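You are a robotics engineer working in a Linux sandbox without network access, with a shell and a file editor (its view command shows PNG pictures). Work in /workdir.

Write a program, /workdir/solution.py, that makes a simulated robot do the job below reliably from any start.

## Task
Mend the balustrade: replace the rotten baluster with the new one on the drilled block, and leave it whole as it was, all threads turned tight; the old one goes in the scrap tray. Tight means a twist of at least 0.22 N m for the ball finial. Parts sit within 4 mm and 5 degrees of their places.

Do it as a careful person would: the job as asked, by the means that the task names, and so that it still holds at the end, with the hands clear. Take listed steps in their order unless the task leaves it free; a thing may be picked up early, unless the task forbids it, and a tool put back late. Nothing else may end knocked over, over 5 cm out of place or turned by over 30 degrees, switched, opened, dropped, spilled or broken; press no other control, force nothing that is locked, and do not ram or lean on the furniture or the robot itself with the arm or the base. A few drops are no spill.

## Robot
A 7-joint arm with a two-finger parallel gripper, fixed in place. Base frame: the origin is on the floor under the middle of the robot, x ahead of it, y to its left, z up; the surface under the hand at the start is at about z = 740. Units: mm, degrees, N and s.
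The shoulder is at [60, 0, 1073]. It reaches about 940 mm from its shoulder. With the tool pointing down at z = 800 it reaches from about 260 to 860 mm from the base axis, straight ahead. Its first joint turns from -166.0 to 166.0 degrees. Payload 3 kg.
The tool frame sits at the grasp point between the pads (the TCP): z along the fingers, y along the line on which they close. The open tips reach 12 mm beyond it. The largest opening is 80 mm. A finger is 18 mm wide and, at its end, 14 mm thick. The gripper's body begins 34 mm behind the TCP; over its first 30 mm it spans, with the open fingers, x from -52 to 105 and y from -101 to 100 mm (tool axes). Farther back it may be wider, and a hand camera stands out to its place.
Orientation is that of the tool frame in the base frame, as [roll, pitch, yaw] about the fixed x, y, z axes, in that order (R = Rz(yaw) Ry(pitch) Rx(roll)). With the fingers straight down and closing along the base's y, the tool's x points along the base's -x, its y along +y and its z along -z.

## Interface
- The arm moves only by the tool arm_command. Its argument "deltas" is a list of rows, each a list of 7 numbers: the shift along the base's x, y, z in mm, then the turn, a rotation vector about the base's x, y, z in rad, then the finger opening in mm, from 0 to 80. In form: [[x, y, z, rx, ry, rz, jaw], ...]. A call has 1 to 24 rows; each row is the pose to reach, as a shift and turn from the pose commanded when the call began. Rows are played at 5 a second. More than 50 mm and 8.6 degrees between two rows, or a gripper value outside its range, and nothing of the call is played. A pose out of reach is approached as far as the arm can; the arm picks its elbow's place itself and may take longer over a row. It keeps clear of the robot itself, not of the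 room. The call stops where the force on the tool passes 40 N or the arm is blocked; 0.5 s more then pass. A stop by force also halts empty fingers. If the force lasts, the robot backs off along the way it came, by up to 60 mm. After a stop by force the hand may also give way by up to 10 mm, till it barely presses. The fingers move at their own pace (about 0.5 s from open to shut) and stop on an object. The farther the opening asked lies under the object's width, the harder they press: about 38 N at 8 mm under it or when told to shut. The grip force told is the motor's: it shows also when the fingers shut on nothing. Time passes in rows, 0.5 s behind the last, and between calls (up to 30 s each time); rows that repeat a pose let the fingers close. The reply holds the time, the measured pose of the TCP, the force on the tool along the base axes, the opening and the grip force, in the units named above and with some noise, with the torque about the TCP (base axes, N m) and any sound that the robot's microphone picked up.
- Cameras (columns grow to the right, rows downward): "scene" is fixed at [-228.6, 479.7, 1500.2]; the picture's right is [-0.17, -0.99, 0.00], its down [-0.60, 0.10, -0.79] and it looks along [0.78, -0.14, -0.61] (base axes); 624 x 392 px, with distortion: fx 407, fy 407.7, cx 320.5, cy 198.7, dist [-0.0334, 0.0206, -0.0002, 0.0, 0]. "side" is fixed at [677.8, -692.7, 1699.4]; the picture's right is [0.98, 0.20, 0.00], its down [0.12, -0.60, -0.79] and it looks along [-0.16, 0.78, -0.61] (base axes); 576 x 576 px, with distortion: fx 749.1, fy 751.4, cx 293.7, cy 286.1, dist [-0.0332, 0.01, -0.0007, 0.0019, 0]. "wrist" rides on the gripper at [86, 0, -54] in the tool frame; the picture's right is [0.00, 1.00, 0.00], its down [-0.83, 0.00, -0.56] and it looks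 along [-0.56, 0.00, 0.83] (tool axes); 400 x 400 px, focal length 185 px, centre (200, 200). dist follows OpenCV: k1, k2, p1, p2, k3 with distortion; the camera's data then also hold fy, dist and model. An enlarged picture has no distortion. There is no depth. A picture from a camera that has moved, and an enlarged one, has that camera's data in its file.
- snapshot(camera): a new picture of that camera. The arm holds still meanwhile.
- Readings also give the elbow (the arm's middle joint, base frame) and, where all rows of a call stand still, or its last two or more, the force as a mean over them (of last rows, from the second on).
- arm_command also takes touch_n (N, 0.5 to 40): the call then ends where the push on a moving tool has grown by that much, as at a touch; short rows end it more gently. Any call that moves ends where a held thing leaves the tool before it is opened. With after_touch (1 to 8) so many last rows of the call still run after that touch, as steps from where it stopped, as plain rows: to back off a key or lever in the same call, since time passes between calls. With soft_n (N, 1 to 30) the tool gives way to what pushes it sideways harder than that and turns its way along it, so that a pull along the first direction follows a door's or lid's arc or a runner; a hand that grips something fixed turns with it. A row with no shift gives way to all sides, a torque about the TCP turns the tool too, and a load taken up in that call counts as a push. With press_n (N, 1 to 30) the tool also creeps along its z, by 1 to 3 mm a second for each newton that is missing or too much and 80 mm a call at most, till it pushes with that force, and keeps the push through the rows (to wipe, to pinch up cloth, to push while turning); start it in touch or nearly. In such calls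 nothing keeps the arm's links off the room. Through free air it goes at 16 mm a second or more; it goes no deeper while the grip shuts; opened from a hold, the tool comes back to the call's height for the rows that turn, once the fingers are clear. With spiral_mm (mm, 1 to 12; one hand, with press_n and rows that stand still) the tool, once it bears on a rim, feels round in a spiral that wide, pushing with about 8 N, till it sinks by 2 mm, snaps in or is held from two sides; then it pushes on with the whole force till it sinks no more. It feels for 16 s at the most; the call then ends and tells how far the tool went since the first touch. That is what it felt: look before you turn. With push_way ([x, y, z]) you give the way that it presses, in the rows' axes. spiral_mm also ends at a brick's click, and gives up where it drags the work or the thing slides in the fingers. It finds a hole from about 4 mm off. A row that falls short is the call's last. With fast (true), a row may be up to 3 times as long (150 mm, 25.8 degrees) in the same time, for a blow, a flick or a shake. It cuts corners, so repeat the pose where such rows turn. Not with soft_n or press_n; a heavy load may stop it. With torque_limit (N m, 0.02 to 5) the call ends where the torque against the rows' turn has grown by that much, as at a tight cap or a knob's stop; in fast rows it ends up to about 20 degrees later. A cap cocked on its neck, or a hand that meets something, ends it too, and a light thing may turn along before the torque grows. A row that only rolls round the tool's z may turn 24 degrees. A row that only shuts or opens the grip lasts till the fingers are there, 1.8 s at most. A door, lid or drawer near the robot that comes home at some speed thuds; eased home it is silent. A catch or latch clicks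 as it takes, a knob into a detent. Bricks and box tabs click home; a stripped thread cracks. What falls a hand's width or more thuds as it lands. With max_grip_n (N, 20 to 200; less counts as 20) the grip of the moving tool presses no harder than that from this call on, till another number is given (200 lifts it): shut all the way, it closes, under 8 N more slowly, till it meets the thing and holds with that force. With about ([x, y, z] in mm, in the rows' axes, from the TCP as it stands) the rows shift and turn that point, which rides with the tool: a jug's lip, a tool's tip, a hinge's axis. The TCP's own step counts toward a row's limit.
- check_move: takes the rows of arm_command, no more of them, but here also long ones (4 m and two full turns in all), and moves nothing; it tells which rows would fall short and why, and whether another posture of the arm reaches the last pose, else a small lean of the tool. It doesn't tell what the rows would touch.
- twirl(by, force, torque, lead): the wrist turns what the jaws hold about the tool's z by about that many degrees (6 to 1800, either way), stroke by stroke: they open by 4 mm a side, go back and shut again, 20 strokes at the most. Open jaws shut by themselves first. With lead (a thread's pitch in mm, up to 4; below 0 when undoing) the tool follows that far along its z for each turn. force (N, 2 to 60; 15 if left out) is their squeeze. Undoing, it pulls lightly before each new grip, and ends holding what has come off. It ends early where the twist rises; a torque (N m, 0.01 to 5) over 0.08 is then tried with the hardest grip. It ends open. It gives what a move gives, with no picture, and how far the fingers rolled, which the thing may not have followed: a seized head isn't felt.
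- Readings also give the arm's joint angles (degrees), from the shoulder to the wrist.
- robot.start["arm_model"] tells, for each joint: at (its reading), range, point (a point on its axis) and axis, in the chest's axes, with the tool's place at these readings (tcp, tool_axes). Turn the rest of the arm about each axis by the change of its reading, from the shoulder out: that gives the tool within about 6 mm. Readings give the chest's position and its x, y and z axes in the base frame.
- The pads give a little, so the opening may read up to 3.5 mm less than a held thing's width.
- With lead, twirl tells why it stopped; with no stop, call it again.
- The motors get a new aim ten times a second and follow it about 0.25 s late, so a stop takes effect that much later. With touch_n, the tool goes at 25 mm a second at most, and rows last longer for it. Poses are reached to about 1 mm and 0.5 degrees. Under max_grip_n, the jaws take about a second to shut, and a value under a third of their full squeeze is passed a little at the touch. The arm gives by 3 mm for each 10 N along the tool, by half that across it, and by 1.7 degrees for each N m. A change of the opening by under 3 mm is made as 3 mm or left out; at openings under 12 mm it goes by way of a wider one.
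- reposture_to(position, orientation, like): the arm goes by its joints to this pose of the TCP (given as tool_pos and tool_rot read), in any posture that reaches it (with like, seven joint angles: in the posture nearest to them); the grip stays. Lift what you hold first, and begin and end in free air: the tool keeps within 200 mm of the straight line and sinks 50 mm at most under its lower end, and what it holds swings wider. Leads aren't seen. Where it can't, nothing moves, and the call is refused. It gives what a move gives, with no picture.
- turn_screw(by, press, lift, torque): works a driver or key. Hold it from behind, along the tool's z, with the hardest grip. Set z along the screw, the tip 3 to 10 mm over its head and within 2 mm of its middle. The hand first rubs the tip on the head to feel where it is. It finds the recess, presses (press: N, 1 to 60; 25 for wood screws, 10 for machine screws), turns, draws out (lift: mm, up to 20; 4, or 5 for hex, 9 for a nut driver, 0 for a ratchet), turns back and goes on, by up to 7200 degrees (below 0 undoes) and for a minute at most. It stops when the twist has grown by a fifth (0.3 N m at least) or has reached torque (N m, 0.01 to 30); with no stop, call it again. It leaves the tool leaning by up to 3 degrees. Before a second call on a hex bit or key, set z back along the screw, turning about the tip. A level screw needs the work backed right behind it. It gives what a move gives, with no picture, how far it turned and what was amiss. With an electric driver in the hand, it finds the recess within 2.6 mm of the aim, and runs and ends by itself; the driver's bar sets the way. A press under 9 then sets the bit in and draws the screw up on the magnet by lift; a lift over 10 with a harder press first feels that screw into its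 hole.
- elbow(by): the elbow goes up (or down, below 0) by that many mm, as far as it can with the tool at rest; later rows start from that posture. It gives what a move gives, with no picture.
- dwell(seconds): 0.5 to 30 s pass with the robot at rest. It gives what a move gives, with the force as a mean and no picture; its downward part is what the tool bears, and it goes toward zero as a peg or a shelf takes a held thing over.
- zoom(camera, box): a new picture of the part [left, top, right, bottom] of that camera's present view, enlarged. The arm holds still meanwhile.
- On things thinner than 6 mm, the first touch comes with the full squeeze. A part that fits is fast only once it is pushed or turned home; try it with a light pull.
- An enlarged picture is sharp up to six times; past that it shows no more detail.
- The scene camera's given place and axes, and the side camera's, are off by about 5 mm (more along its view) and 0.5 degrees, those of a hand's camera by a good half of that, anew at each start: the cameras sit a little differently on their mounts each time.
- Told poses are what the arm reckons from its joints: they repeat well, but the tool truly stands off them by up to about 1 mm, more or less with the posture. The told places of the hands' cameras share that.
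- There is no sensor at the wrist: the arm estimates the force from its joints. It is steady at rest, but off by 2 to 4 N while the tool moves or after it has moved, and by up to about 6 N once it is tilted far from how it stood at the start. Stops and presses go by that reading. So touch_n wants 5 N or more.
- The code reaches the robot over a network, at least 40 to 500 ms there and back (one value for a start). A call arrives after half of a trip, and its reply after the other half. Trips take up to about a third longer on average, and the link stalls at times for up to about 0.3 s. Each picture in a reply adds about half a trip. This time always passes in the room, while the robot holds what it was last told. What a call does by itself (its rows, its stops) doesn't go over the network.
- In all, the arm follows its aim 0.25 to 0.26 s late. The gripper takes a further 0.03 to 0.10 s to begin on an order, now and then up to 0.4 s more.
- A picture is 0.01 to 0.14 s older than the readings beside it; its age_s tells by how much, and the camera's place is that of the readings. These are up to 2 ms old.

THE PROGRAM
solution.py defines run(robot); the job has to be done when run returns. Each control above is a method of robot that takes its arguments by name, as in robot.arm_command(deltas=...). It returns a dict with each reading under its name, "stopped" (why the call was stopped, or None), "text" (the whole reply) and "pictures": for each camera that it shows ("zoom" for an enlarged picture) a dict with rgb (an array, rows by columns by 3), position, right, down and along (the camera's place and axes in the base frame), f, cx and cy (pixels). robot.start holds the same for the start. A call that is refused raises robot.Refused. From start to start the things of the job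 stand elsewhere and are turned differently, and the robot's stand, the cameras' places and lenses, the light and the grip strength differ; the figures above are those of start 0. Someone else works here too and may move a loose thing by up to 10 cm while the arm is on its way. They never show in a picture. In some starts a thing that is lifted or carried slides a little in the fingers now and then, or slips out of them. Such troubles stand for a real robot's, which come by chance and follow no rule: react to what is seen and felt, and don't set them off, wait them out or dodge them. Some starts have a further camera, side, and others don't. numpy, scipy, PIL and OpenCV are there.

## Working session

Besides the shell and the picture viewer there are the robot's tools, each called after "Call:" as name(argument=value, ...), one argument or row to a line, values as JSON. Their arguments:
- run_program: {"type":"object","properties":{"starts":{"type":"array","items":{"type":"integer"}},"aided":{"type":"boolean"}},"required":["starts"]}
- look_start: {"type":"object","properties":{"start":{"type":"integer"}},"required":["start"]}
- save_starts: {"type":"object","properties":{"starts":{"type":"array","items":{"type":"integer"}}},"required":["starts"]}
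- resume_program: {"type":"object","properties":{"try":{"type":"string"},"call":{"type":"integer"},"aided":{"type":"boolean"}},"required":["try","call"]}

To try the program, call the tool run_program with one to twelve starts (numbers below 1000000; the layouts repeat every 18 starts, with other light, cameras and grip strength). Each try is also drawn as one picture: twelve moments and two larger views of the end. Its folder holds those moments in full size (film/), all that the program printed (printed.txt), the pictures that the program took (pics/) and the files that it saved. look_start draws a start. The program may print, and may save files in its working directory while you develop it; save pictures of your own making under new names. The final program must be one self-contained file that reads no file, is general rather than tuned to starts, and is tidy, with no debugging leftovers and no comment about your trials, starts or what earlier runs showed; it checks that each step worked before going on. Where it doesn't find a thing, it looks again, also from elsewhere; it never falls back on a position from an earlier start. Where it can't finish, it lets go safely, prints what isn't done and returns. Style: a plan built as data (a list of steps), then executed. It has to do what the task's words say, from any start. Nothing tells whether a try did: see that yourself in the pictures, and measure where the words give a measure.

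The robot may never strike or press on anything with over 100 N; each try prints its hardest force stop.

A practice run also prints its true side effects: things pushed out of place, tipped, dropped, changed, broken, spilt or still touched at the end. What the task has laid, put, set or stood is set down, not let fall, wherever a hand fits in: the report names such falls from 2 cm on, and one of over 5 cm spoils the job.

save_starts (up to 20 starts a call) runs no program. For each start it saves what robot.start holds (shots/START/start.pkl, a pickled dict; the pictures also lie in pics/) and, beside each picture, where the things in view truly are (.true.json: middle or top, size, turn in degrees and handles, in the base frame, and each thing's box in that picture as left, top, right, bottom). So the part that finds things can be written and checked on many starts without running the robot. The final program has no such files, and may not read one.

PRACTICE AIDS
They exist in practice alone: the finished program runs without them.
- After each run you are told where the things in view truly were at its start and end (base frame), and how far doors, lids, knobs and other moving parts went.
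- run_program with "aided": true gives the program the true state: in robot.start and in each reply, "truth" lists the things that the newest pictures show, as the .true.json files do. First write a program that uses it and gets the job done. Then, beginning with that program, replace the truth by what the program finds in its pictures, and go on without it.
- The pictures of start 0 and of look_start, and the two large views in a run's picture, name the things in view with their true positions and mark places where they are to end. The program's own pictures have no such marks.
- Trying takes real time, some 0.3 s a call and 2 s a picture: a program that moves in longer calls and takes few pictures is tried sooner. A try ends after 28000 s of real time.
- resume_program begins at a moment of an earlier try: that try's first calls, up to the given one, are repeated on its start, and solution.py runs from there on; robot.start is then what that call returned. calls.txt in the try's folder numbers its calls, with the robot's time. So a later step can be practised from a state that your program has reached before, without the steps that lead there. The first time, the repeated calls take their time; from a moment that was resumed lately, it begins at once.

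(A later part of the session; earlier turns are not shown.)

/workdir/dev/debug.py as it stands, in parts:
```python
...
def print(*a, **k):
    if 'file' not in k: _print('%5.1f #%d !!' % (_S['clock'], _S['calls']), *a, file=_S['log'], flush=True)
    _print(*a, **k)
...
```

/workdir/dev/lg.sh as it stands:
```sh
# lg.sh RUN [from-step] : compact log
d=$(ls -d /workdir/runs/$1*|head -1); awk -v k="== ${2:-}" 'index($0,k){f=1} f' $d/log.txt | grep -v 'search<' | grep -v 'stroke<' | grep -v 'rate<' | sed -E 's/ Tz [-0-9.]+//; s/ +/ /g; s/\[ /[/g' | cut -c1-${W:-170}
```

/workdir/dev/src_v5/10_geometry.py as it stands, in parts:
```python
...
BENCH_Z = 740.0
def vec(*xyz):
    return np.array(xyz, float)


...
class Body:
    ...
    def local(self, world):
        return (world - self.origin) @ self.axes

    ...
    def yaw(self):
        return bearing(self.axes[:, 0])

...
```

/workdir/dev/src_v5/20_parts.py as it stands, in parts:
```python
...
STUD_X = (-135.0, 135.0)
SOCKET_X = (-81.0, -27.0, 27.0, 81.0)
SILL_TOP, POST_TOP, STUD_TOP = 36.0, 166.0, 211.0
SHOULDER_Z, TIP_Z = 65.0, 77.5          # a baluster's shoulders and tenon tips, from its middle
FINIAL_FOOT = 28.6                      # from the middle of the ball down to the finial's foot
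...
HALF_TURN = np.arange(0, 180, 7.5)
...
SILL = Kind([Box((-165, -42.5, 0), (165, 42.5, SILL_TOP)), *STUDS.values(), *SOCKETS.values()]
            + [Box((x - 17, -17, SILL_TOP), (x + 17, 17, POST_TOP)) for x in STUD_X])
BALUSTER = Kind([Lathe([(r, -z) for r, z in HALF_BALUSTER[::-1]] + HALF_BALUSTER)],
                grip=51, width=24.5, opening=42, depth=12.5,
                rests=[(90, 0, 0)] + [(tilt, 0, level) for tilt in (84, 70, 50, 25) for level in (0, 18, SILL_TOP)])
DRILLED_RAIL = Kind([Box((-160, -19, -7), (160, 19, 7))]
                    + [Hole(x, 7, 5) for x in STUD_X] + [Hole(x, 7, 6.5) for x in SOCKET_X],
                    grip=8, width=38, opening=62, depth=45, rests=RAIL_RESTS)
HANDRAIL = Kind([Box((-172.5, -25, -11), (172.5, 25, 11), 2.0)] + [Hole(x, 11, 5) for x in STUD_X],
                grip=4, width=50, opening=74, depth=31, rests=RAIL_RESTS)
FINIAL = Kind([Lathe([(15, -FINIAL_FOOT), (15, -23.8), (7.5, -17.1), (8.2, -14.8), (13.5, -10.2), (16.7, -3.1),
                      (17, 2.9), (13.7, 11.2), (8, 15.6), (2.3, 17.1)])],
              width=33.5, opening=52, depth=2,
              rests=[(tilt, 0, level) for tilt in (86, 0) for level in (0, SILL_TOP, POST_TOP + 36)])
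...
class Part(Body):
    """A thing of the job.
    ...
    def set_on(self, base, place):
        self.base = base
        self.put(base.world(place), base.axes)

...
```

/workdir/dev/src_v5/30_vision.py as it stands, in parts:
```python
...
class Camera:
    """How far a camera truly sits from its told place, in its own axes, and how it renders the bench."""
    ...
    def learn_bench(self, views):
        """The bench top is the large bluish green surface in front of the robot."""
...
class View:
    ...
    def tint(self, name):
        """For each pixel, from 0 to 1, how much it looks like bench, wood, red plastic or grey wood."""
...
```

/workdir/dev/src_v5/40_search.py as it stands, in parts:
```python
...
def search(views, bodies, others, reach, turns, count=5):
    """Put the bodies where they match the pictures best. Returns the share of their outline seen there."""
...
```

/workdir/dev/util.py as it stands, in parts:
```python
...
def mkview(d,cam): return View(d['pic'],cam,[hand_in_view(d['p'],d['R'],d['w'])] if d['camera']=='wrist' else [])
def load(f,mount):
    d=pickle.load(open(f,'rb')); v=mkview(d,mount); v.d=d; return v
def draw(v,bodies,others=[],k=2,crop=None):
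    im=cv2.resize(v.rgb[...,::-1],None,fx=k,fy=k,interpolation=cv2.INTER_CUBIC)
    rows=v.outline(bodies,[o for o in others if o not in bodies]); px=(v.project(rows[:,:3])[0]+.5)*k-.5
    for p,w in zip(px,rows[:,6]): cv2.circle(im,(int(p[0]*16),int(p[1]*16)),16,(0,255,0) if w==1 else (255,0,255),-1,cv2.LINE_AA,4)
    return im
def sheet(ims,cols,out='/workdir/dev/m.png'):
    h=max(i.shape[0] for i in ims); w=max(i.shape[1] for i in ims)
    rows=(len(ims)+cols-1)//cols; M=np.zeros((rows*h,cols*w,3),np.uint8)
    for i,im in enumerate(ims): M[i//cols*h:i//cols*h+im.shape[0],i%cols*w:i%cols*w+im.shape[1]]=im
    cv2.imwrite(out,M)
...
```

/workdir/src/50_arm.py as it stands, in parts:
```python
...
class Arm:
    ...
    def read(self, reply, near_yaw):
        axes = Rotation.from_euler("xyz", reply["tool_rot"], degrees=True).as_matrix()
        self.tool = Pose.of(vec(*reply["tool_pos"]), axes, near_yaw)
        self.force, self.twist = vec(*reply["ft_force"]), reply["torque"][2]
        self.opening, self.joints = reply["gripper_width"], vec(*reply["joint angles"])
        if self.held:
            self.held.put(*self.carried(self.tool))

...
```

Call:
run_program(
  starts=[209,210,211,212,213,214,215,216,217,218,219,220],
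)

```text
start 209: the program ran to its end; ended at 1290 s after 711 calls; force stops 0; side effects: none; picture: runs/068_start209/film.png
truly, at the start (base frame, mm): balustrade sill middle [670.0, -227.0, 846.0], turned -46.0 degrees; baluster middle [614.0, -169.0, 841.0], turned -46.0 degrees; baluster middle [585.0, -516.0, 829.0], turned -61.0 degrees; baluster middle [689.0, -247.0, 841.0], turned -46.0 degrees; baluster middle [726.0, -286.0, 841.0], turned -46.0 degrees; drilled rail middle [670.0, -227.0, 913.0], turned -46.0 degrees; handrail middle [670.0, -227.0, 931.0], turned -46.0 degrees; ball finial middle [577.0, -130.0, 965.0], turned -46.0 degrees; ball finial middle [763.0, -325.0, 965.0], turned -46.0 degrees; rotten baluster middle [651.0, -208.0, 841.0], turned -46.0 degrees; scrap tray top [608.0, 100.0, 744.0], turned -90.0 degrees
truly, at the end (base frame, mm): balustrade sill middle [669.0, -228.0, 846.0], turned -46.0 degrees; baluster middle [614.0, -169.0, 841.0], turned -46.0 degrees; baluster middle [651.0, -209.0, 841.0], turned 88.0 degrees; baluster middle [688.0, -248.0, 841.0], turned -46.0 degrees; baluster middle [725.0, -287.0, 841.0], turned -46.0 degrees; drilled rail middle [670.0, -228.0, 913.0], turned -46.0 degrees; handrail middle [670.0, -228.0, 931.0], turned -46.0 degrees; ball finial middle [576.0, -130.0, 965.0], turned 67.0 degrees; ball finial middle [762.0, -326.0, 965.0], turned -141.0 degrees; rotten baluster middle [612.0, 111.0, 757.0], turned 89.0 degrees; scrap tray top [608.0, 100.0, 744.0], turned -90.0 degrees
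find the balustrade: the balustrade was not found
find the balustrade: the balustrade was not found
The second finial is tight; it held 0.46 N m.
The first finial is tight; it held 0.33 N m.
The balustrade is mended.

start 210: the program ran to its end; ended at 981 s after 522 calls; force stops 0; side effects: none; picture: runs/068_start210/film.png
truly, at the start (base frame, mm): balustrade sill middle [516.0, 411.0, 846.0], turned -75.0 degrees; baluster middle [495.0, 490.0, 841.0], turned -75.0 degrees; baluster middle [721.0, 227.0, 829.0], turned -67.0 degrees; baluster middle [523.0, 385.0, 841.0], turned -75.0 degrees; baluster middle [537.0, 333.0, 841.0], turned -75.0 degrees; drilled rail middle [516.0, 411.0, 913.0], turned -75.0 degrees; handrail middle [516.0, 411.0, 931.0], turned -75.0 degrees; ball finial middle [481.0, 542.0, 965.0], turned -75.0 degrees; ball finial middle [551.0, 281.0, 965.0], turned -75.0 degrees; rotten baluster middle [509.0, 437.0, 841.0], turned -75.0 degrees; scrap tray top [288.0, 571.0, 744.0], turned -45.0 degrees
truly, at the end (base frame, mm): balustrade sill middle [516.0, 412.0, 846.0], turned -75.0 degrees; baluster middle [495.0, 490.0, 841.0], turned -75.0 degrees; baluster middle [509.0, 438.0, 841.0], turned -11.0 degrees; baluster middle [523.0, 386.0, 841.0], turned -75.0 degrees; baluster middle [538.0, 334.0, 841.0], turned -75.0 degrees; drilled rail middle [517.0, 412.0, 913.0], turned -75.0 degrees; handrail middle [516.0, 412.0, 931.0], turned -75.0 degrees; ball finial middle [481.0, 542.0, 965.0], turned 37.0 degrees; ball finial middle [552.0, 281.0, 965.0], turned 168.0 degrees; rotten baluster middle [284.0, 567.0, 757.0], turned 135.0 degrees; scrap tray top [289.0, 571.0, 744.0], turned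 -45.0 degrees
The second finial is tight; it held 0.38 N m.
The first finial is tight; it held 0.86 N m.
The balustrade is mended.

start 211: the program ran to its end; ended at 1551 s after 760 calls; force stops 0; side effects: none; picture: runs/068_start211/film.png
truly, at the start (base frame, mm): balustrade sill middle [814.0, 149.0, 846.0], turned -118.0 degrees; baluster middle [852.0, 221.0, 841.0], turned -118.0 degrees; baluster middle [596.0, 176.0, 829.0], turned -55.0 degrees; baluster middle [801.0, 126.0, 841.0], turned -118.0 degrees; baluster middle [775.0, 78.0, 841.0], turned -118.0 degrees; drilled rail middle [814.0, 149.0, 913.0], turned -118.0 degrees; handrail middle [814.0, 149.0, 931.0], turned -118.0 degrees; ball finial middle [877.0, 268.0, 965.0], turned -118.0 degrees; ball finial middle [750.0, 30.0, 965.0], turned -118.0 degrees; rotten baluster middle [826.0, 173.0, 841.0], turned -118.0 degrees; scrap tray top [450.0, 303.0, 744.0], turned 127.0 degrees
truly, at the end (base frame, mm): balustrade sill middle [815.0, 148.0, 846.0], turned -118.0 degrees; baluster middle [854.0, 219.0, 841.0], turned -119.0 degrees; baluster middle [828.0, 171.0, 841.0], turned -41.0 degrees; baluster middle [803.0, 124.0, 841.0], turned -119.0 degrees; baluster middle [777.0, 77.0, 841.0], turned -118.0 degrees; drilled rail middle [816.0, 148.0, 913.0], turned -118.0 degrees; handrail middle [815.0, 149.0, 931.0], turned -118.0 degrees; ball finial middle [879.0, 267.0, 965.0], turned 70.0 degrees; ball finial middle [751.0, 29.0, 965.0], turned 108.0 degrees; rotten baluster middle [445.0, 300.0, 757.0], turned 128.0 degrees; scrap tray top [450.0, 303.0, 744.0], turned 127.0 degrees
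The second finial is tight; it held 0.58 N m.
The first finial is tight; it held 0.33 N m.
The balustrade is mended.

start 212: the program ran to its end; ended at 1090 s after 535 calls; force stops 0; side effects: none; picture: runs/068_start212/film.png
truly, at the start (base frame, mm): balustrade sill middle [536.0, 243.0, 846.0], turned 4.0 degrees; baluster middle [456.0, 237.0, 841.0], turned 4.0 degrees; baluster middle [675.0, -28.0, 829.0], turned -70.0 degrees; baluster middle [563.0, 245.0, 841.0], turned 4.0 degrees; baluster middle [617.0, 249.0, 841.0], turned 4.0 degrees; drilled rail middle [536.0, 243.0, 913.0], turned 4.0 degrees; handrail middle [536.0, 243.0, 931.0], turned 4.0 degrees; ball finial middle [402.0, 233.0, 965.0], turned 4.0 degrees; ball finial middle [671.0, 253.0, 965.0], turned 4.0 degrees; rotten baluster middle [509.0, 241.0, 841.0], turned 4.0 degrees; scrap tray top [324.0, 465.0, 744.0], turned -45.0 degrees; scrap tray middle [324.0, 465.0, 755.0], turned -45.0 degrees
truly, at the end (base frame, mm): balustrade sill middle [537.0, 243.0, 846.0], turned 4.0 degrees; baluster middle [456.0, 238.0, 841.0], turned 4.0 degrees; baluster middle [510.0, 241.0, 841.0], turned 87.0 degrees; baluster middle [564.0, 245.0, 841.0], turned 4.0 degrees; baluster middle [618.0, 249.0, 841.0], turned 4.0 degrees; drilled rail middle [538.0, 243.0, 913.0], turned 4.0 degrees; handrail middle [537.0, 242.0, 931.0], turned 4.0 degrees; ball finial middle [403.0, 234.0, 965.0], turned 141.0 degrees; ball finial middle [672.0, 252.0, 965.0], turned -123.0 degrees; rotten baluster middle [316.0, 460.0, 757.0], turned 137.0 degrees; scrap tray top [324.0, 466.0, 744.0], turned -45.0 degrees
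The second finial is tight; it held 0.33 N m.
The first finial is tight; it held 0.43 N m.
The balustrade is mended.

start 213: the program ran to its end; ended at 247 s after 85 calls; force stops 0; side effects: none; picture: runs/068_start213/film.png
truly, at the start (base frame, mm): balustrade sill middle [220.0, -451.0, 846.0], turned -85.0 degrees; baluster middle [213.0, -371.0, 841.0], turned -85.0 degrees; baluster middle [109.0, -619.0, 829.0], turned -143.0 degrees; baluster middle [223.0, -478.0, 841.0], turned -85.0 degrees; baluster middle [227.0, -532.0, 841.0], turned -85.0 degrees; drilled rail middle [220.0, -451.0, 913.0], turned -85.0 degrees; handrail middle [220.0, -451.0, 931.0], turned -85.0 degrees; ball finial middle [209.0, -317.0, 965.0], turned -85.0 degrees; ball finial middle [232.0, -586.0, 965.0], turned -85.0 degrees; rotten baluster middle [218.0, -425.0, 841.0], turned -85.0 degrees; scrap tray top [395.0, -253.0, 744.0], turned -135.0 degrees
truly, at the end (base frame, mm): balustrade sill middle [220.0, -451.0, 846.0], turned -85.0 degrees; baluster middle [213.0, -371.0, 841.0], turned -85.0 degrees; baluster middle [109.0, -619.0, 829.0], turned -143.0 degrees; baluster middle [223.0, -478.0, 841.0], turned -85.0 degrees; baluster middle [227.0, -532.0, 841.0], turned -85.0 degrees; drilled rail middle [220.0, -451.0, 913.0], turned -85.0 degrees; handrail middle [220.0, -451.0, 931.0], turned -85.0 degrees; ball finial middle [209.0, -317.0, 965.0], turned -85.0 degrees; ball finial middle [232.0, -586.0, 965.0], turned -85.0 degrees; rotten baluster middle [218.0, -425.0, 841.0], turned -85.0 degrees; scrap tray top [395.0, -253.0, 744.0], turned -135.0 degrees; scrap tray middle [395.0, -253.0, 755.0], turned -135.0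 degrees
find the balustrade: the balustrade was not found
find the balustrade: the balustrade was not found
find the balustrade: the balustrade was not found
find the balustrade: the balustrade was not found
Not done: find the balustrade; look the bench over; unscrew the first finial; unscrew the second finial; lift the handrail off; lift the drilled rail off; find the rotten baluster; lay the rotten baluster in the tray; put the new baluster in; put the drilled rail back; put the handrail back; screw the second finial tight; screw the first finial tight; set the balustrade straight; check the balustrade; stand clear

start 214: the program ran to its end; ended at 1031 s after 552 calls; force stops 0; side effects: none; picture: runs/068_start214/film.png
truly, at the start (base frame, mm): balustrade sill middle [587.0, 379.0, 846.0], turned -105.0 degrees; baluster middle [608.0, 458.0, 841.0], turned -105.0 degrees; baluster middle [751.0, 48.0, 829.0], turned -62.0 degrees; baluster middle [580.0, 353.0, 841.0], turned -105.0 degrees; baluster middle [566.0, 301.0, 841.0], turned -105.0 degrees; drilled rail middle [587.0, 379.0, 913.0], turned -105.0 degrees; handrail middle [587.0, 379.0, 931.0], turned -105.0 degrees; ball finial middle [622.0, 510.0, 965.0], turned -105.0 degrees; ball finial middle [552.0, 249.0, 965.0], turned -105.0 degrees; rotten baluster middle [594.0, 405.0, 841.0], turned -105.0 degrees; scrap tray top [395.0, 536.0, 744.0], turned -45.0 degrees
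truly, at the end (base frame, mm): balustrade sill middle [587.0, 379.0, 846.0], turned -105.0 degrees; baluster middle [608.0, 458.0, 841.0], turned -105.0 degrees; baluster middle [594.0, 406.0, 841.0], turned -20.0 degrees; baluster middle [580.0, 354.0, 841.0], turned -105.0 degrees; baluster middle [567.0, 301.0, 841.0], turned -105.0 degrees; drilled rail middle [587.0, 380.0, 913.0], turned -105.0 degrees; handrail middle [586.0, 379.0, 931.0], turned -105.0 degrees; ball finial middle [622.0, 510.0, 965.0], turned -1.0 degrees; ball finial middle [553.0, 249.0, 965.0], turned 177.0 degrees; rotten baluster middle [389.0, 531.0, 757.0], turned -43.0 degrees; scrap tray top [395.0, 536.0, 744.0], turned -45.0 degrees
The second finial is tight; it held 0.67 N m.
The first finial is tight; it held 0.55 N m.
The balustrade is mended.

start 215: the program ran to its end; ended at 1005 s after 557 calls; force stops 0; side effects: none; picture: runs/068_start215/film.png
truly, at the start (base frame, mm): balustrade sill middle [491.0, 189.0, 846.0], turned -47.0 degrees; baluster middle [435.0, 248.0, 841.0], turned -47.0 degrees; baluster middle [746.0, 67.0, 829.0], turned -26.0 degrees; baluster middle [509.0, 169.0, 841.0], turned -47.0 degrees; baluster middle [546.0, 129.0, 841.0], turned -47.0 degrees; drilled rail middle [491.0, 189.0, 913.0], turned -47.0 degrees; handrail middle [491.0, 189.0, 931.0], turned -47.0 degrees; ball finial middle [398.0, 287.0, 965.0], turned -47.0 degrees; ball finial middle [583.0, 90.0, 965.0], turned -47.0 degrees; rotten baluster middle [472.0, 208.0, 841.0], turned -47.0 degrees; scrap tray top [288.0, 430.0, 744.0], turned -45.0 degrees; scrap tray middle [288.0, 430.0, 755.0], turned -45.0 degrees
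truly, at the end (base frame, mm): balustrade sill middle [490.0, 189.0, 846.0], turned -47.0 degrees; baluster middle [435.0, 248.0, 841.0], turned -47.0 degrees; baluster middle [472.0, 209.0, 841.0], turned 49.0 degrees; baluster middle [508.0, 169.0, 841.0], turned -47.0 degrees; baluster middle [545.0, 130.0, 841.0], turned -47.0 degrees; drilled rail middle [491.0, 189.0, 913.0], turned -47.0 degrees; handrail middle [490.0, 189.0, 931.0], turned -47.0 degrees; ball finial middle [398.0, 287.0, 965.0], turned 62.0 degrees; ball finial middle [582.0, 90.0, 965.0], turned 178.0 degrees; rotten baluster middle [285.0, 425.0, 757.0], turned -42.0 degrees; scrap tray top [289.0, 430.0, 744.0], turned -45.0 degrees
The second finial is tight; it held 0.47 N m.
The first finial is tight; it held 0.55 N m.
The balustrade is mended.

start 216: the program ran to its end; ended at 1053 s after 547 calls; force stops 0; side effects: none; picture: runs/068_start216/film.png
truly, at the start (base frame, mm): balustrade sill middle [675.0, 327.0, 846.0], turned -48.0 degrees; baluster middle [621.0, 387.0, 841.0], turned -48.0 degrees; baluster middle [727.0, 102.0, 829.0], turned -20.0 degrees; baluster middle [694.0, 307.0, 841.0], turned -48.0 degrees; baluster middle [730.0, 267.0, 841.0], turned -48.0 degrees; drilled rail middle [675.0, 327.0, 913.0], turned -48.0 degrees; handrail middle [675.0, 327.0, 931.0], turned -48.0 degrees; ball finial middle [585.0, 427.0, 965.0], turned -48.0 degrees; ball finial middle [766.0, 227.0, 965.0], turned -48.0 degrees; rotten baluster middle [657.0, 347.0, 841.0], turned -48.0 degrees; scrap tray top [324.0, 536.0, 744.0], turned -45.0 degrees
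truly, at the end (base frame, mm): balustrade sill middle [674.0, 326.0, 846.0], turned -48.0 degrees; baluster middle [620.0, 386.0, 841.0], turned -48.0 degrees; baluster middle [656.0, 346.0, 841.0], turned -43.0 degrees; baluster middle [693.0, 306.0, 841.0], turned -48.0 degrees; baluster middle [729.0, 266.0, 841.0], turned -48.0 degrees; drilled rail middle [674.0, 326.0, 913.0], turned -48.0 degrees; handrail middle [674.0, 326.0, 931.0], turned -48.0 degrees; ball finial middle [584.0, 426.0, 965.0], turned 41.0 degrees; ball finial middle [765.0, 226.0, 965.0], turned 77.0 degrees; rotten baluster middle [318.0, 532.0, 757.0], turned -45.0 degrees; scrap tray top [324.0, 536.0, 744.0], turned -45.0 degrees
lift the handrail off: the handrail slipped out
The second finial is tight; it held 0.64 N m.
The first finial is tight; it held 0.52 N m.
The balustrade is mended.

start 217: the program ran to its end; ended at 1206 s after 599 calls; force stops 0; side effects: none; picture: runs/068_start217/film.png
truly, at the start (base frame, mm): balustrade sill middle [782.0, 310.0, 846.0], turned -61.0 degrees; baluster middle [743.0, 381.0, 841.0], turned -61.0 degrees; baluster middle [522.0, 147.0, 829.0], turned -54.0 degrees; baluster middle [796.0, 287.0, 841.0], turned -61.0 degrees; baluster middle [822.0, 239.0, 841.0], turned -61.0 degrees; drilled rail middle [782.0, 310.0, 913.0], turned -61.0 degrees; handrail middle [782.0, 310.0, 931.0], turned -61.0 degrees; ball finial middle [716.0, 428.0, 965.0], turned -61.0 degrees; ball finial middle [848.0, 192.0, 965.0], turned -61.0 degrees; rotten baluster middle [769.0, 334.0, 841.0], turned -61.0 degrees; scrap tray top [452.0, 442.0, 744.0], turned -26.0 degrees
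truly, at the end (base frame, mm): balustrade sill middle [782.0, 310.0, 846.0], turned -61.0 degrees; baluster middle [743.0, 381.0, 841.0], turned -61.0 degrees; baluster middle [769.0, 333.0, 841.0], turned 17.0 degrees; baluster middle [795.0, 286.0, 841.0], turned -61.0 degrees; baluster middle [821.0, 239.0, 841.0], turned -61.0 degrees; drilled rail middle [782.0, 311.0, 913.0], turned -61.0 degrees; handrail middle [783.0, 309.0, 931.0], turned 119.0 degrees; ball finial middle [635.0, 278.0, 756.0], turned 109.0 degrees; ball finial middle [320.0, 532.0, 763.0], turned 39.0 degrees; rotten baluster middle [451.0, 438.0, 757.0], turned -26.0 degrees; scrap tray top [452.0, 442.0, 744.0], turned -26.0 degrees
lift the handrail off: the handrail slipped out
put the handrail back: the handrail slipped out
screw the second finial tight: the fingers did not get round the second finial
screw the second finial tight: the fingers did not get round the second finial
screw the second finial tight: the fingers did not get round the second finial
screw the second finial tight: the fingers did not get round the second finial
Not done: screw the second finial tight; screw the first finial tight; set the balustrade straight; check the balustrade; stand clear

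start 218: the program ran to its end; ended at 966 s after 450 calls; force stops 0; side effects: none; picture: runs/068_start218/film.png
truly, at the start (base frame, mm): balustrade sill middle [727.0, 185.0, 846.0], turned -24.0 degrees; baluster middle [653.0, 217.0, 841.0], turned -24.0 degrees; baluster middle [599.0, 42.0, 829.0], turned -67.0 degrees; baluster middle [752.0, 174.0, 841.0], turned -24.0 degrees; baluster middle [802.0, 152.0, 841.0], turned -24.0 degrees; drilled rail middle [727.0, 185.0, 913.0], turned -24.0 degrees; handrail middle [727.0, 185.0, 931.0], turned -24.0 degrees; ball finial middle [604.0, 239.0, 965.0], turned -24.0 degrees; ball finial middle [851.0, 131.0, 965.0], turned -24.0 degrees; rotten baluster middle [703.0, 195.0, 841.0], turned -24.0 degrees; scrap tray top [359.0, 430.0, 744.0], turned -45.0 degrees
truly, at the end (base frame, mm): balustrade sill middle [728.0, 184.0, 846.0], turned -23.0 degrees; baluster middle [654.0, 216.0, 841.0], turned -23.0 degrees; baluster middle [704.0, 194.0, 841.0], turned 55.0 degrees; baluster middle [753.0, 173.0, 841.0], turned -23.0 degrees; baluster middle [802.0, 152.0, 841.0], turned -23.0 degrees; drilled rail middle [267.0, 482.0, 747.0], turned -132.0 degrees; handrail middle [780.0, -109.0, 751.0], turned -19.0 degrees; ball finial middle [479.0, 372.0, 763.0], turned 50.0 degrees; ball finial middle [541.0, 452.0, 763.0], turned -134.0 degrees; rotten baluster middle [364.0, 436.0, 757.0], turned -45.0 degrees; scrap tray top [359.0, 431.0, 744.0], turned -45.0 degrees
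put the drilled rail back: the fingers did not get round the drilled rail
put the drilled rail back: the drilled rail is out of reach
put the drilled rail back: the drilled rail is out of reach
put the drilled rail back: the drilled rail is out of reach
Not done: put the drilled rail back; put the handrail back; screw the second finial tight; screw the first finial tight; set the balustrade straight; check the balustrade; stand clear

start 219: the program ran to its end; ended at 1090 s after 620 calls; force stops 1, the hardest at 40 N; side effects: none; picture: runs/068_start219/film.png
truly, at the start (base frame, mm): balustrade sill middle [466.0, 552.0, 846.0], turned -32.0 degrees; baluster middle [398.0, 595.0, 841.0], turned -32.0 degrees; baluster middle [246.0, 515.0, 829.0], turned -65.0 degrees; baluster middle [489.0, 538.0, 841.0], turned -32.0 degrees; baluster middle [535.0, 509.0, 841.0], turned -32.0 degrees; drilled rail middle [466.0, 552.0, 913.0], turned -32.0 degrees; handrail middle [466.0, 552.0, 931.0], turned -32.0 degrees; ball finial middle [352.0, 623.0, 965.0], turned -32.0 degrees; ball finial middle [581.0, 481.0, 965.0], turned -32.0 degrees; rotten baluster middle [444.0, 566.0, 841.0], turned -32.0 degrees; scrap tray top [79.0, 720.0, 744.0], turned 138.0 degrees
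truly, at the end (base frame, mm): balustrade sill middle [467.0, 554.0, 846.0], turned -32.0 degrees; baluster middle [398.0, 596.0, 841.0], turned -32.0 degrees; baluster middle [444.0, 568.0, 841.0], turned -47.0 degrees; baluster middle [490.0, 540.0, 841.0], turned -32.0 degrees; baluster middle [536.0, 511.0, 841.0], turned -32.0 degrees; drilled rail middle [467.0, 554.0, 913.0], turned -32.0 degrees; handrail middle [467.0, 553.0, 931.0], turned -32.0 degrees; ball finial middle [353.0, 625.0, 965.0], turned 67.0 degrees; ball finial middle [582.0, 483.0, 965.0], turned 73.0 degrees; rotten baluster middle [69.0, 711.0, 757.0], turned -42.0 degrees; scrap tray top [79.0, 720.0, 744.0], turned 138.0 degrees
put the handrail back: the handrail did not go into its place
The second finial is tight; it held 0.56 N m.
The first finial is tight; it held 0.39 N m.
The balustrade is mended.

start 220: the program ran to its end; ended at 1157 s after 544 calls; force stops 0; side effects: none; picture: runs/068_start220/film.png
truly, at the start (base frame, mm): balustrade sill middle [582.0, -368.0, 846.0], turned -81.0 degrees; baluster middle [570.0, -288.0, 841.0], turned -81.0 degrees; baluster middle [380.0, -298.0, 829.0], turned -53.0 degrees; baluster middle [586.0, -395.0, 841.0], turned -81.0 degrees; baluster middle [594.0, -448.0, 841.0], turned -81.0 degrees; drilled rail middle [582.0, -368.0, 913.0], turned -81.0 degrees; handrail middle [582.0, -368.0, 931.0], turned -81.0 degrees; ball finial middle [562.0, -235.0, 965.0], turned -81.0 degrees; ball finial middle [602.0, -502.0, 965.0], turned -81.0 degrees; rotten baluster middle [578.0, -342.0, 841.0], turned -81.0 degrees; scrap tray top [458.0, 150.0, 744.0], turned -90.0 degrees
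truly, at the end (base frame, mm): balustrade sill middle [583.0, -369.0, 846.0], turned -81.0 degrees; baluster middle [571.0, -289.0, 841.0], turned -82.0 degrees; baluster middle [579.0, -343.0, 841.0], turned 58.0 degrees; baluster middle [587.0, -396.0, 841.0], turned -81.0 degrees; baluster middle [595.0, -449.0, 841.0], turned -81.0 degrees; drilled rail middle [583.0, -369.0, 913.0], turned -81.0 degrees; handrail middle [583.0, -370.0, 931.0], turned -82.0 degrees; ball finial middle [563.0, -236.0, 965.0], turned 110.0 degrees; ball finial middle [603.0, -503.0, 965.0], turned 27.0 degrees; rotten baluster middle [455.0, 149.0, 757.0], turned 90.0 degrees; scrap tray top [457.0, 150.0, 744.0], turned -90.0 degrees; drilled block middle [380.0, -298.0, 752.0], turned -53.0 degrees
The second finial is tight; it held 0.42 N m.
The first finial is tight; it held 0.55 N m.
The balustrade is mended.
```

```bash
cd /workdir && W=170 sh dev/lg.sh 068_start213 0 | head -24; echo; W=170 sh dev/lg.sh 068_start209 0 | grep -E "fit|!!|==" | head -12; cat dev/vf.py; cat src/30_vision.py | sed -n 1,110p
```

```text
 0.0 #0 == 0 find the balustrade
 7.0 #1 hop<travel<look_from_above 13 [188.7 -367.2 1220.1] F [0.6 -0.5 -0.5] w 79.9 J -44 -27 -20 120 -8 92 9 sw -13
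 11.9 #3 hop<travel<look_from_above 13 [-86.1 -543.5 1209.8] F [1.7 0. -0.3] w 79.9 J -61 8 -47 88 5 93 -4 sw 8
 14.3 #5 hop<travel<look_from_above 4 [-105.6 -618. 1220.4] F [0.1 0.7 -0.2] w 79.9 J -68 21 -46 75 15 89 -8 sw 19
 16.5 #6 reposture [-96.2, 16.3, -10.9, 75.2, 3.0, 88.9, -1.7] None
 19.9 #7 hop<travel<look_from_above 12 [189.9 -546.7 1210.1] F [-0.4 -0.4 -0.5] w 79.9 J -76 5 0 89 0 92 0 sw 0
 23.8 #9 hop<travel<look_from_above 12 [434.2 -420. 1209.5] F [-0.5 -0.8 -1.1] w 79.9 J -58 5 10 89 -1 92 0 sw -1
 27.9 #11 hop<travel<look_from_above 12 [588.9 -192.2 1210.2] F [0.1 0.3 -0.8] w 79.9 J -48 6 30 88 -3 93 2 sw -4
 37.0 #13 hop<travel<look_from_above 17 [192.6 -365.3 1219.9] F [0.6 -0.2 -0.2] w 79.9 J -73 -25 3 121 1 92 -1 sw 1
 43.0 #15 hop<travel<look_from_above 18 [-229.4 -626.2 1209.9] F [-0.7 0.6 -0.4] w 79.9 J -100 27 -18 61 0 90 -101 sw 10
 47.3 #17 hop<travel<look_from_above 14 [102.5 -688.7 1210.2] F [0.4 0.6 -0.8] w 79.9 J -78 27 -9 60 -3 91 -99 sw 4
 51.7 #19 hop<travel<look_from_above 14 [424. -586.7 1209.8] F [-1.2 1.2 -0.2] w 79.9 J -56 27 0 60 -8 91 -97 sw -1
 56.1 #21 hop<travel<look_from_above 14 [659. -342.7 1209.9] F [-0.6 -0.6 0.1] w 79.9 J -36 27 14 60 -14 91 -94 sw -9
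 56.1 #22 !! find the balustrade: the balustrade was not found
 56.1 #22 == 0 find the balustrade
 69.9 #23 hop<travel<look_from_above 22 [189.4 -366.9 1220.1] F [1.7 0.1 0.3] w 79.9 J -63 -25 -5 121 -1 92 2 sw -3
 75.0 #25 hop<travel<look_from_above 13 [-86. -542.9 1210.2] F [0.7 0.1 -0.2] w 79.9 J -78 6 -28 89 2 93 -2 sw 4
 78.9 #27 hop<travel<look_from_above 12 [190. -547. 1210.1] F [-0.2 -0.4 0. ] w 79.9 J -61 6 -16 89 1 93 -1 sw 2
 82.9 #29 hop<travel<look_from_above 12 [433.7 -419.9 1210. ] F [0.5 0.4 0.7] w 79.9 J -44 5 -3 89 0 92 0 sw 0
 86.9 #31 hop<travel<look_from_above 12 [588.1 -192.3 1210.4] F [1.1 0. 0.5] w 79.9 J -28 5 9 89 0 92 0 sw -1
 96.5 #33 hop<travel<look_from_above 17 [192.2 -365.9 1220.3] F [1.2 0.3 -0.2] w 79.9 J -53 -26 -13 120 -5 92 5 sw -8
102.5 #35 hop<travel<look_from_above 18 [-230.1 -626.4 1210.1] F [1.1 1.2 -1.1] w 79.9 J -88 31 -38 60 11 91 -106 sw 23
106.8 #37 hop<travel<look_from_above 14 [102.4 -688.8 1209.8] F [-0.4 0.3 -1.5] w 79.9 J -66 29 -27 60 5 91 -103 sw 15
111.3 #39 hop<travel<look_from_above 14 [424. -585.9 1209.7] F [-0.7 1. 0.1] w 79.9 J -45 27 -16 61 0 90 -100 sw 8

 0.0 #0 == 0 find the balustrade
 47.5 #18 !! find the balustrade: the balustrade was not found
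 47.5 #18 == 0 find the balustrade
 94.3 #36 !! find the balustrade: the balustrade was not found
 94.3 #36 == 0 find the balustrade
153.9 #60 fit0 find_balustrade<f v32 sill 9 0.84 [670. -230.7 741. ] yaw -46.2 tilt 0.1 d [3.1 -2.4 1. ] 
153.9 #60 == 1 look the bench over
165.3 #66 == 2 unscrew the first finial
173.2 #68 fit1 confirm<locate v36 sill 9 0.81 [670.1 -230.1 741.6] yaw -46.2 tilt 0.1 d [0.1 0.7 0.6] 
173.2 #68 fit2 confirm<locate v36 first finial 1 0.90 [576.3 -131.9 972.2] yaw -46.2 tilt 0.2 d [-0.1 0.2 0.3] 
177.5 #71 fit3 confirm<reach_for v37 first finial 1 0.92 [575.8 -131.8 972.4] yaw -46.2 tilt 0.3 d [-0.5 0.1 0.2] 
193.1 #85 fit4 confirm<locate v38 sill 9 0.90 [670. -230.7 741.8] yaw -46.2 tilt 0.1 d [-0.1 -0.6 0.2] 
"""vf.py run size cols fitnumbers/vN... : overlays of fits"""
exec(open('/workdir/dev/util.py').read())
run=sys.argv[1]; run=run if '/' in run else glob.glob(f'/workdir/runs/{run}*')[0]
rec=pickle.load(open(run+'/rec.pkl','rb')); fits=pickle.load(open(run+'/fits.pkl','rb'))
def mk(n,o,a,g=None):
    K=dict(sill=SILL,tray=TRAY,block=BLOCK,baluster=BALUSTER,rail=DRILLED_RAIL,handrail=HANDRAIL,finial=FINIAL)
    if n=='guides': return Body(n,[{**STUDS,**SOCKETS}[x] for x in g],o,a,tint='grey')
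    p=Part(n,K[n.split()[-1]]); p.put(o,a); p.tint='grey' if 'rotten' in n else p.tint; return p
def getfit(k,after=True):
    f=fits[k]; c=Camera(); c.shift,c.rotation,c.bench_colour=f['cam']
    vs=[mkview(rec[n],c) for n in f['views']]
    B=[mk(b[0],*(p if after else b[1:]),f['guides']) for b,p in zip(f['bodies'],f['after'])]; O=[mk(*b) for b in f['others']]
    return vs,B,O,f
if sys.argv[0].endswith('vf.py'):
    sz=int(sys.argv[2]); ims=[]
    for a in sys.argv[4:]:
        if a[0]=='v': im=cv2.resize(rec[int(a[1:])]['pic']['rgb'][...,::-1],(sz,sz),interpolation=cv2.INTER_CUBIC)
        else:
            vs,B,O,f=getfit(int(a)); im=draw(vs[-1],B,O,k=sz/400); a+=' %s %.2f'%(B[0].name,f['share'])
        cv2.putText(im,a,(3,14),0,.5,(0,255,255),1); ims.append(im)
    sheet(ims,int(sys.argv[3]))

# ---------------------------------------------------------------- pictures

def ramp(values, low, high):
    return np.clip((values - low) / (high - low), 0, 1).astype(np.float32)


def log_colours(rgb):
    """Brightness, warmth and yellowness; a change of light only shifts the first."""
    r, g, b = np.log(rgb).transpose(2, 0, 1)
    return np.dstack([(r + g + b) / 3, r - g, g - b])


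class Camera:
    """How far a camera truly sits from its told place, in its own axes, and how it renders the bench."""

    def __init__(self):
        self.shift, self.rotation, self.bench_colour = np.zeros(3), np.eye(3), None

    def learn_bench(self, views):
        """The bench top is the large bluish green surface in front of the robot."""
        x, y = np.meshgrid(np.arange(-200, 1000, 10.0), np.arange(-900, 900, 10.0))
        plane = np.dstack([x, y, np.full_like(x, BENCH_Z)])
        near = np.abs(np.hypot(x, y) - 675) < 325
        colours = np.vstack([v.sample(v.colour, v.project(plane)[0])[near & v.shows(plane)] for v in views])
        colours = colours[colours[:, 0] <= np.percentile(colours[:, 0], 85)]
        middle = np.median(colours[colours[:, 1] <= np.percentile(colours[:, 1], 15)], axis=0)
        for _ in range(5):
            middle = np.median(colours[(np.abs(colours - middle) < [0.8, 0.07, 0.1]).all(1)], axis=0)
        self.bench_colour = middle


class View:
    """One picture with its camera."""

    def __init__(self, picture, camera, hand):
        self.camera, self.hand, self.tints = camera, hand, {}
        self.told_eye = vec(*picture["position"])
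        self.told_axes = Rotation.from_matrix(np.array([picture[k] for k in ("right", "down", "along")]).T).as_matrix()
        self.f, self.centre = float(picture["f"]), vec(picture["cx"], picture["cy"]) - 0.5
        self.rgb = np.ascontiguousarray(picture["rgb"], np.uint8)
        if picture.get("dist") is not None:
            lens, plain = (np.array([[self.f, 0, self.centre[0]], [0, fy, self.centre[1]], [0, 0, 1]])
                           for fy in (picture.get("fy", self.f), self.f))
            self.rgb = cv2.undistort(self.rgb, lens, np.array(picture["dist"], float), None, plain)
        rgb = self.rgb.astype(np.float32)
        self.colour = log_colours(cv2.GaussianBlur(rgb + 10, (0, 0), 0.8))
        self.relief = 1.2 * cv2.GaussianBlur(log_colours(rgb + 30), (0, 0), 0.8)    # keeps dark edges in place
        self.size = vec(self.rgb.shape[1], self.rgb.shape[0])

    @property
    def eye(self):
        return self.told_eye + self.told_axes @ self.camera.shift

    @property
    def axes(self):
        return self.told_axes @ self.camera.rotation

    def project(self, points):
        local = (points - self.eye) @ self.axes
        depth = np.maximum(local[..., 2], 1e-3)
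        return self.centre + self.f * local[..., :2] / depth[..., None], depth

    def shows(self, points, margin=2):
        pixels, depth = self.project(points)
        return (depth > 20) & np.all((pixels > margin) & (pixels < self.size - 1 - margin), -1)

    def sample(self, image, pixels):
        return cv2.remap(image, pixels.astype(np.float32), None, cv2.INTER_LINEAR, borderMode=cv2.BORDER_REPLICATE)

    def tint(self, name):
        """For each pixel, from 0 to 1, how much it looks like bench, wood, red plastic or grey wood."""
        if not self.tints:
            light, warm, yellow = (self.colour - self.camera.bench_colour).transpose(2, 0, 1)
            red = ramp(warm - yellow, 0.36, 0.5) * ramp(warm, 0.35, 0.5)
            bench = self.bench_mask(light, warm, yellow)
            self.tints = {"bench": bench, "red": red, "wood": ramp(warm, 0.15, 0.36) * (1 - red),
                          "grey": ramp(warm, 0.4, 0.2) * (1 - bench)}
        return self.tints[name]

    def bench_mask(self, light, warm, yellow):
        """Plainly green pixels, and the worn patches that join them without a sharp edge."""
        calm = cv2.GaussianBlur(warm + 0.12 * np.maximum(light, 0), (0, 0), 1.2)
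        loose = (calm < 0.22) & (np.abs(yellow - 0.02) < 0.12) & (light > -1.0) & (self.clear_of([]) > 0)
        plain = ndimage.binary_opening(loose & (calm < 0.1), np.ones((3, 3)))
        patches, count = ndimage.label(loose & (ndimage.gaussian_gradient_magnitude(light, 0.8) < 0.035))
        green = np.r_[0, ndimage.mean(plain, patches, np.arange(1, count + 1))] > 0.5
        return cv2.morphologyEx((plain | green[patches]).astype(np.float32), cv2.MORPH_CLOSE, np.ones((3, 3)))

    def clear_of(self, bodies):
        """0 where the gripper or one of the bodies covers the picture, 1 elsewhere."""
        mask = np.ones(self.rgb.shape[:2], np.float32)
        for body in bodies + self.hand:
            for solid in body.solids:
                pixels, depth = self.project(body.world(solid.fill(15)))
                if (depth > 10).any():
                    cv2.fillConvexPoly(mask, cv2.convexHull(pixels[depth > 10].astype(np.int32)), 0)
        return mask

    def tint_at(self, name, points, clear):
        """A tint at a grid of points, and where the picture shows them."""
        pixels = self.project(points)[0]
        seen = self.shows(points) * self.sample(clear, pixels)
        return self.sample(self.tint(name), pixels) * seen, seen

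    def outline(self, bodies, others):
        """The samples of the bodies' edges that this picture should show."""
        eye = self.eye
        spacing = max(2.0, 7 * np.linalg.norm(bodies[0].origin - eye) / self.f)
        rows = np.vstack([body.edges(eye, spacing) for body in bodies])
```

```bash
cd /workdir && python3 - <<'E'
exec(open('/workdir/dev/util.py').read())
ims=[]
for run,ns in (('068_start213',(0,1,2,3)),('068_start209',(0,1,3,4))):
    rec=pickle.load(open(f'/workdir/runs/{run}/rec.pkl','rb'))
    print(run,[r['camera'] for r in rec[:4]])
    for n in ns:
        c=Camera(); v=mkview(rec[n],c); c.learn_bench([v]); print(n,c.bench_colour.round(2))
        ims.append(cv2.resize(v.rgb[...,::-1],(300,300)))
    for n in ns:
        c=Camera(); v=mkview(rec[n],c); c.learn_bench([v])
        ims.append(cv2.resize((np.dstack([v.tint('red'),v.tint('bench'),v.tint('wood')])*255).astype(np.uint8),(300,300)))
sheet(ims,4)
E
```

```text
068_start213 ['scene', 'wrist', 'side', 'wrist']
0 [ 4.34 -0.19  0.02]
1 [ 4.68 -0.17  0.03]
2 [4.54 0.02 0.16]
3 [ 4.69 -0.15  0.06]
068_start209 ['scene', 'wrist', 'side', 'wrist']
0 [ 4.46 -0.15  0.1 ]
1 [ 4.51 -0.18  0.06]
3 [ 4.45 -0.17  0.08]
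4 [ 4.47 -0.17  0.08]
```

View /workdir/dev/m.png

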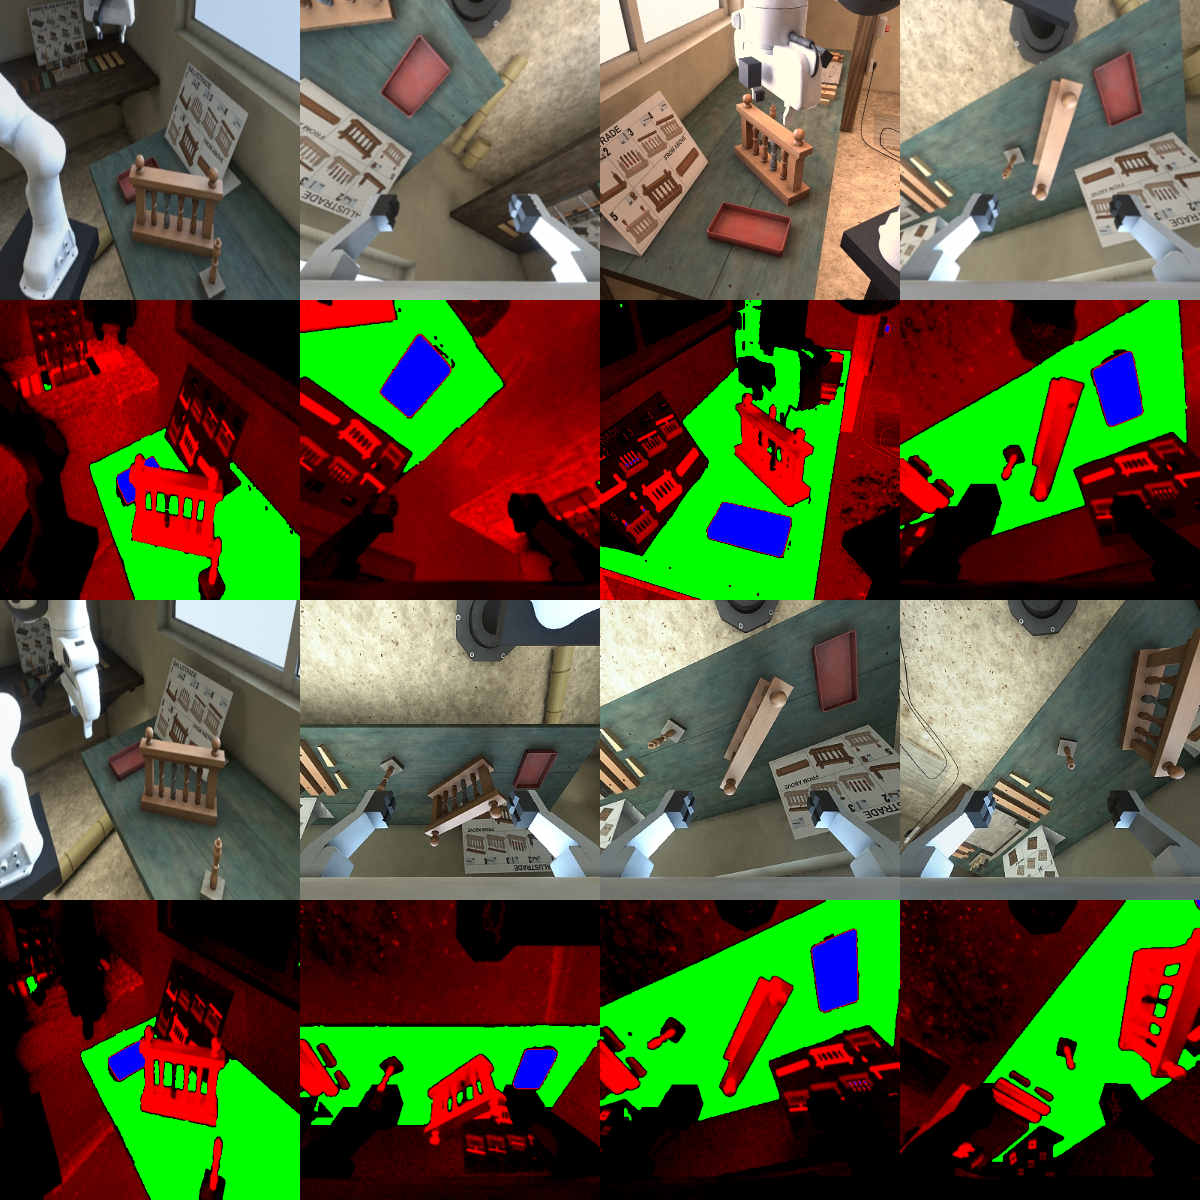

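```bash
cd /workdir && cat dev/util.py | head -30; cat > dev/t213.py <<'E'
exec(open('/workdir/dev/util.py').read())
def frame():
    s=Part('sill',SILL); s.origin=vec(250,0,BENCH_Z)
    P=[Part("baluster", BALUSTER, vec(x, 0, SILL_TOP + SHOULDER_Z)) for x in SOCKET_X]+[Part("drilled rail", DRILLED_RAIL, vec(0, 0, POST_TOP + 7)),Part("handrail", HANDRAIL, vec(0, 0, POST_TOP + 25)),Part("first finial", FINIAL, vec(STUD_X[0], 0, POST_TOP + 36 + FINIAL_FOOT)),Part("second finial", FINIAL, vec(STUD_X[1], 0, POST_TOP + 36 + FINIAL_FOOT))]
    for p in P: p.set_on(s,p.home)
    return [s]+P
ims=[]
for run in sorted(glob.glob('/workdir/runs/068*')):
    rec=pickle.load(open(f'{run}/rec.pkl','rb'))
    k=3 if rec[2]['camera']=='side' else 2
    cams={}; vs=[]
    for r in rec[:k]:
        c=cams[r['camera']]=Camera(); v=mkview(r,c); c.learn_bench([v]); vs.append(v)
    F=frame(); a=search(vs,F,[],800,HALF_TURN,count=8); o=F[0].origin.round(); y=F[0].yaw()
    v=mkview(rec[k],cams['wrist']); b=search([v],F,[],140,np.arange(-20,21,5.),count=8)
    print(run[-3:],'%.2f'%a,o,round(y),'| %.2f'%b,F[0].origin.round(),round(F[0].yaw()), 'eye',F[0].local(v.eye).round())
    if run[-3:] in('209','213'): ims.append(draw(v,F,[],k=1.6))
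sheet(ims,2)
E
python3 dev/t213.py
```

```text
import glob,pickle,sys,json
src=''.join(open(f).read() for f in sorted(glob.glob('/workdir/src/[1-9]*.py')))
exec(compile(src,'solution','exec'))
np.set_printoptions(precision=2,suppress=True,linewidth=200)
def mkview(d,cam): return View(d['pic'],cam,[hand_in_view(d['p'],d['R'],d['w'])] if d['camera']=='wrist' else [])
def load(f,mount):
    d=pickle.load(open(f,'rb')); v=mkview(d,mount); v.d=d; return v
def draw(v,bodies,others=[],k=2,crop=None):
    im=cv2.resize(v.rgb[...,::-1],None,fx=k,fy=k,interpolation=cv2.INTER_CUBIC)
    rows=v.outline(bodies,[o for o in others if o not in bodies]); px=(v.project(rows[:,:3])[0]+.5)*k-.5
    for p,w in zip(px,rows[:,6]): cv2.circle(im,(int(p[0]*16),int(p[1]*16)),16,(0,255,0) if w==1 else (255,0,255),-1,cv2.LINE_AA,4)
    return im
def sheet(ims,cols,out='/workdir/dev/m.png'):
    h=max(i.shape[0] for i in ims); w=max(i.shape[1] for i in ims)
    rows=(len(ims)+cols-1)//cols; M=np.zeros((rows*h,cols*w,3),np.uint8)
    for i,im in enumerate(ims): M[i//cols*h:i//cols*h+im.shape[0],i%cols*w:i%cols*w+im.shape[1]]=im
    cv2.imwrite(out,M)
def assembly(x,y,yaw):
    s=Body('sill',SILL,(x,y,740),yawed(yaw)); A=s.axes
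    return [s,Body('dr',DRILLED_RAIL,s.world((0,0,173)),A),Body('hr',HANDRAIL,s.world((0,0,191)),A)]+[Body('b',BALUSTER,s.world((x,0,101)),A) for x in SOCKET_X]+[Body('f',FINIAL,s.world((x,0,202+FINIAL_FOOT)),A) for x in STUD_X]
209 0.62 [ 675. -232.  740.] 134 | 0.51 [ 667. -228.  740.] 134 eye [141.  69. 545.]
210 0.45 [510. 404. 740.] 104 | 0.59 [518. 407. 740.] 105 eye [-77. 156. 545.]
211 0.49 [811. 148. 740.] 62 | 0.63 [817. 148. 740.] 62 eye [-118.  144.  545.]
212 0.42 [536. 237. 740.] 3 | 0.83 [535. 243. 740.] 4 eye [-153.  -70.  545.]
213 0.38 [ 218. -450.  740.] 95 | 0.50 [ 225. -449.  740.] 95 eye [161.  48. 545.]
214 0.54 [590. 382. 740.] 75 | 0.79 [587. 377. 740.] 75 eye [-124.  103.  545.]
215 0.46 [490. 193. 740.] 133 | 0.77 [491. 185. 740.] 133 eye [ 60. 151. 545.]
216 0.56 [675. 326. 740.] 132 | 0.78 [676. 328. 740.] 132 eye [ 39. 163. 545.]
217 0.42 [785. 319. 740.] 119 | 0.80 [779. 310. 740.] 119 eye [ 23. 200. 545.]
218 0.39 [722. 189. 740.] 157 | 0.83 [726. 182. 740.] 156 eye [132. 102. 546.]
219 0.48 [470. 547. 740.] 149 | 0.82 [467. 556. 740.] 148 eye [  8. 170. 545.]
220 0.49 [ 584. -373.  740.] 98 | 0.75 [ 583. -368.  740.] 99 eye [109. 119. 545.]
```

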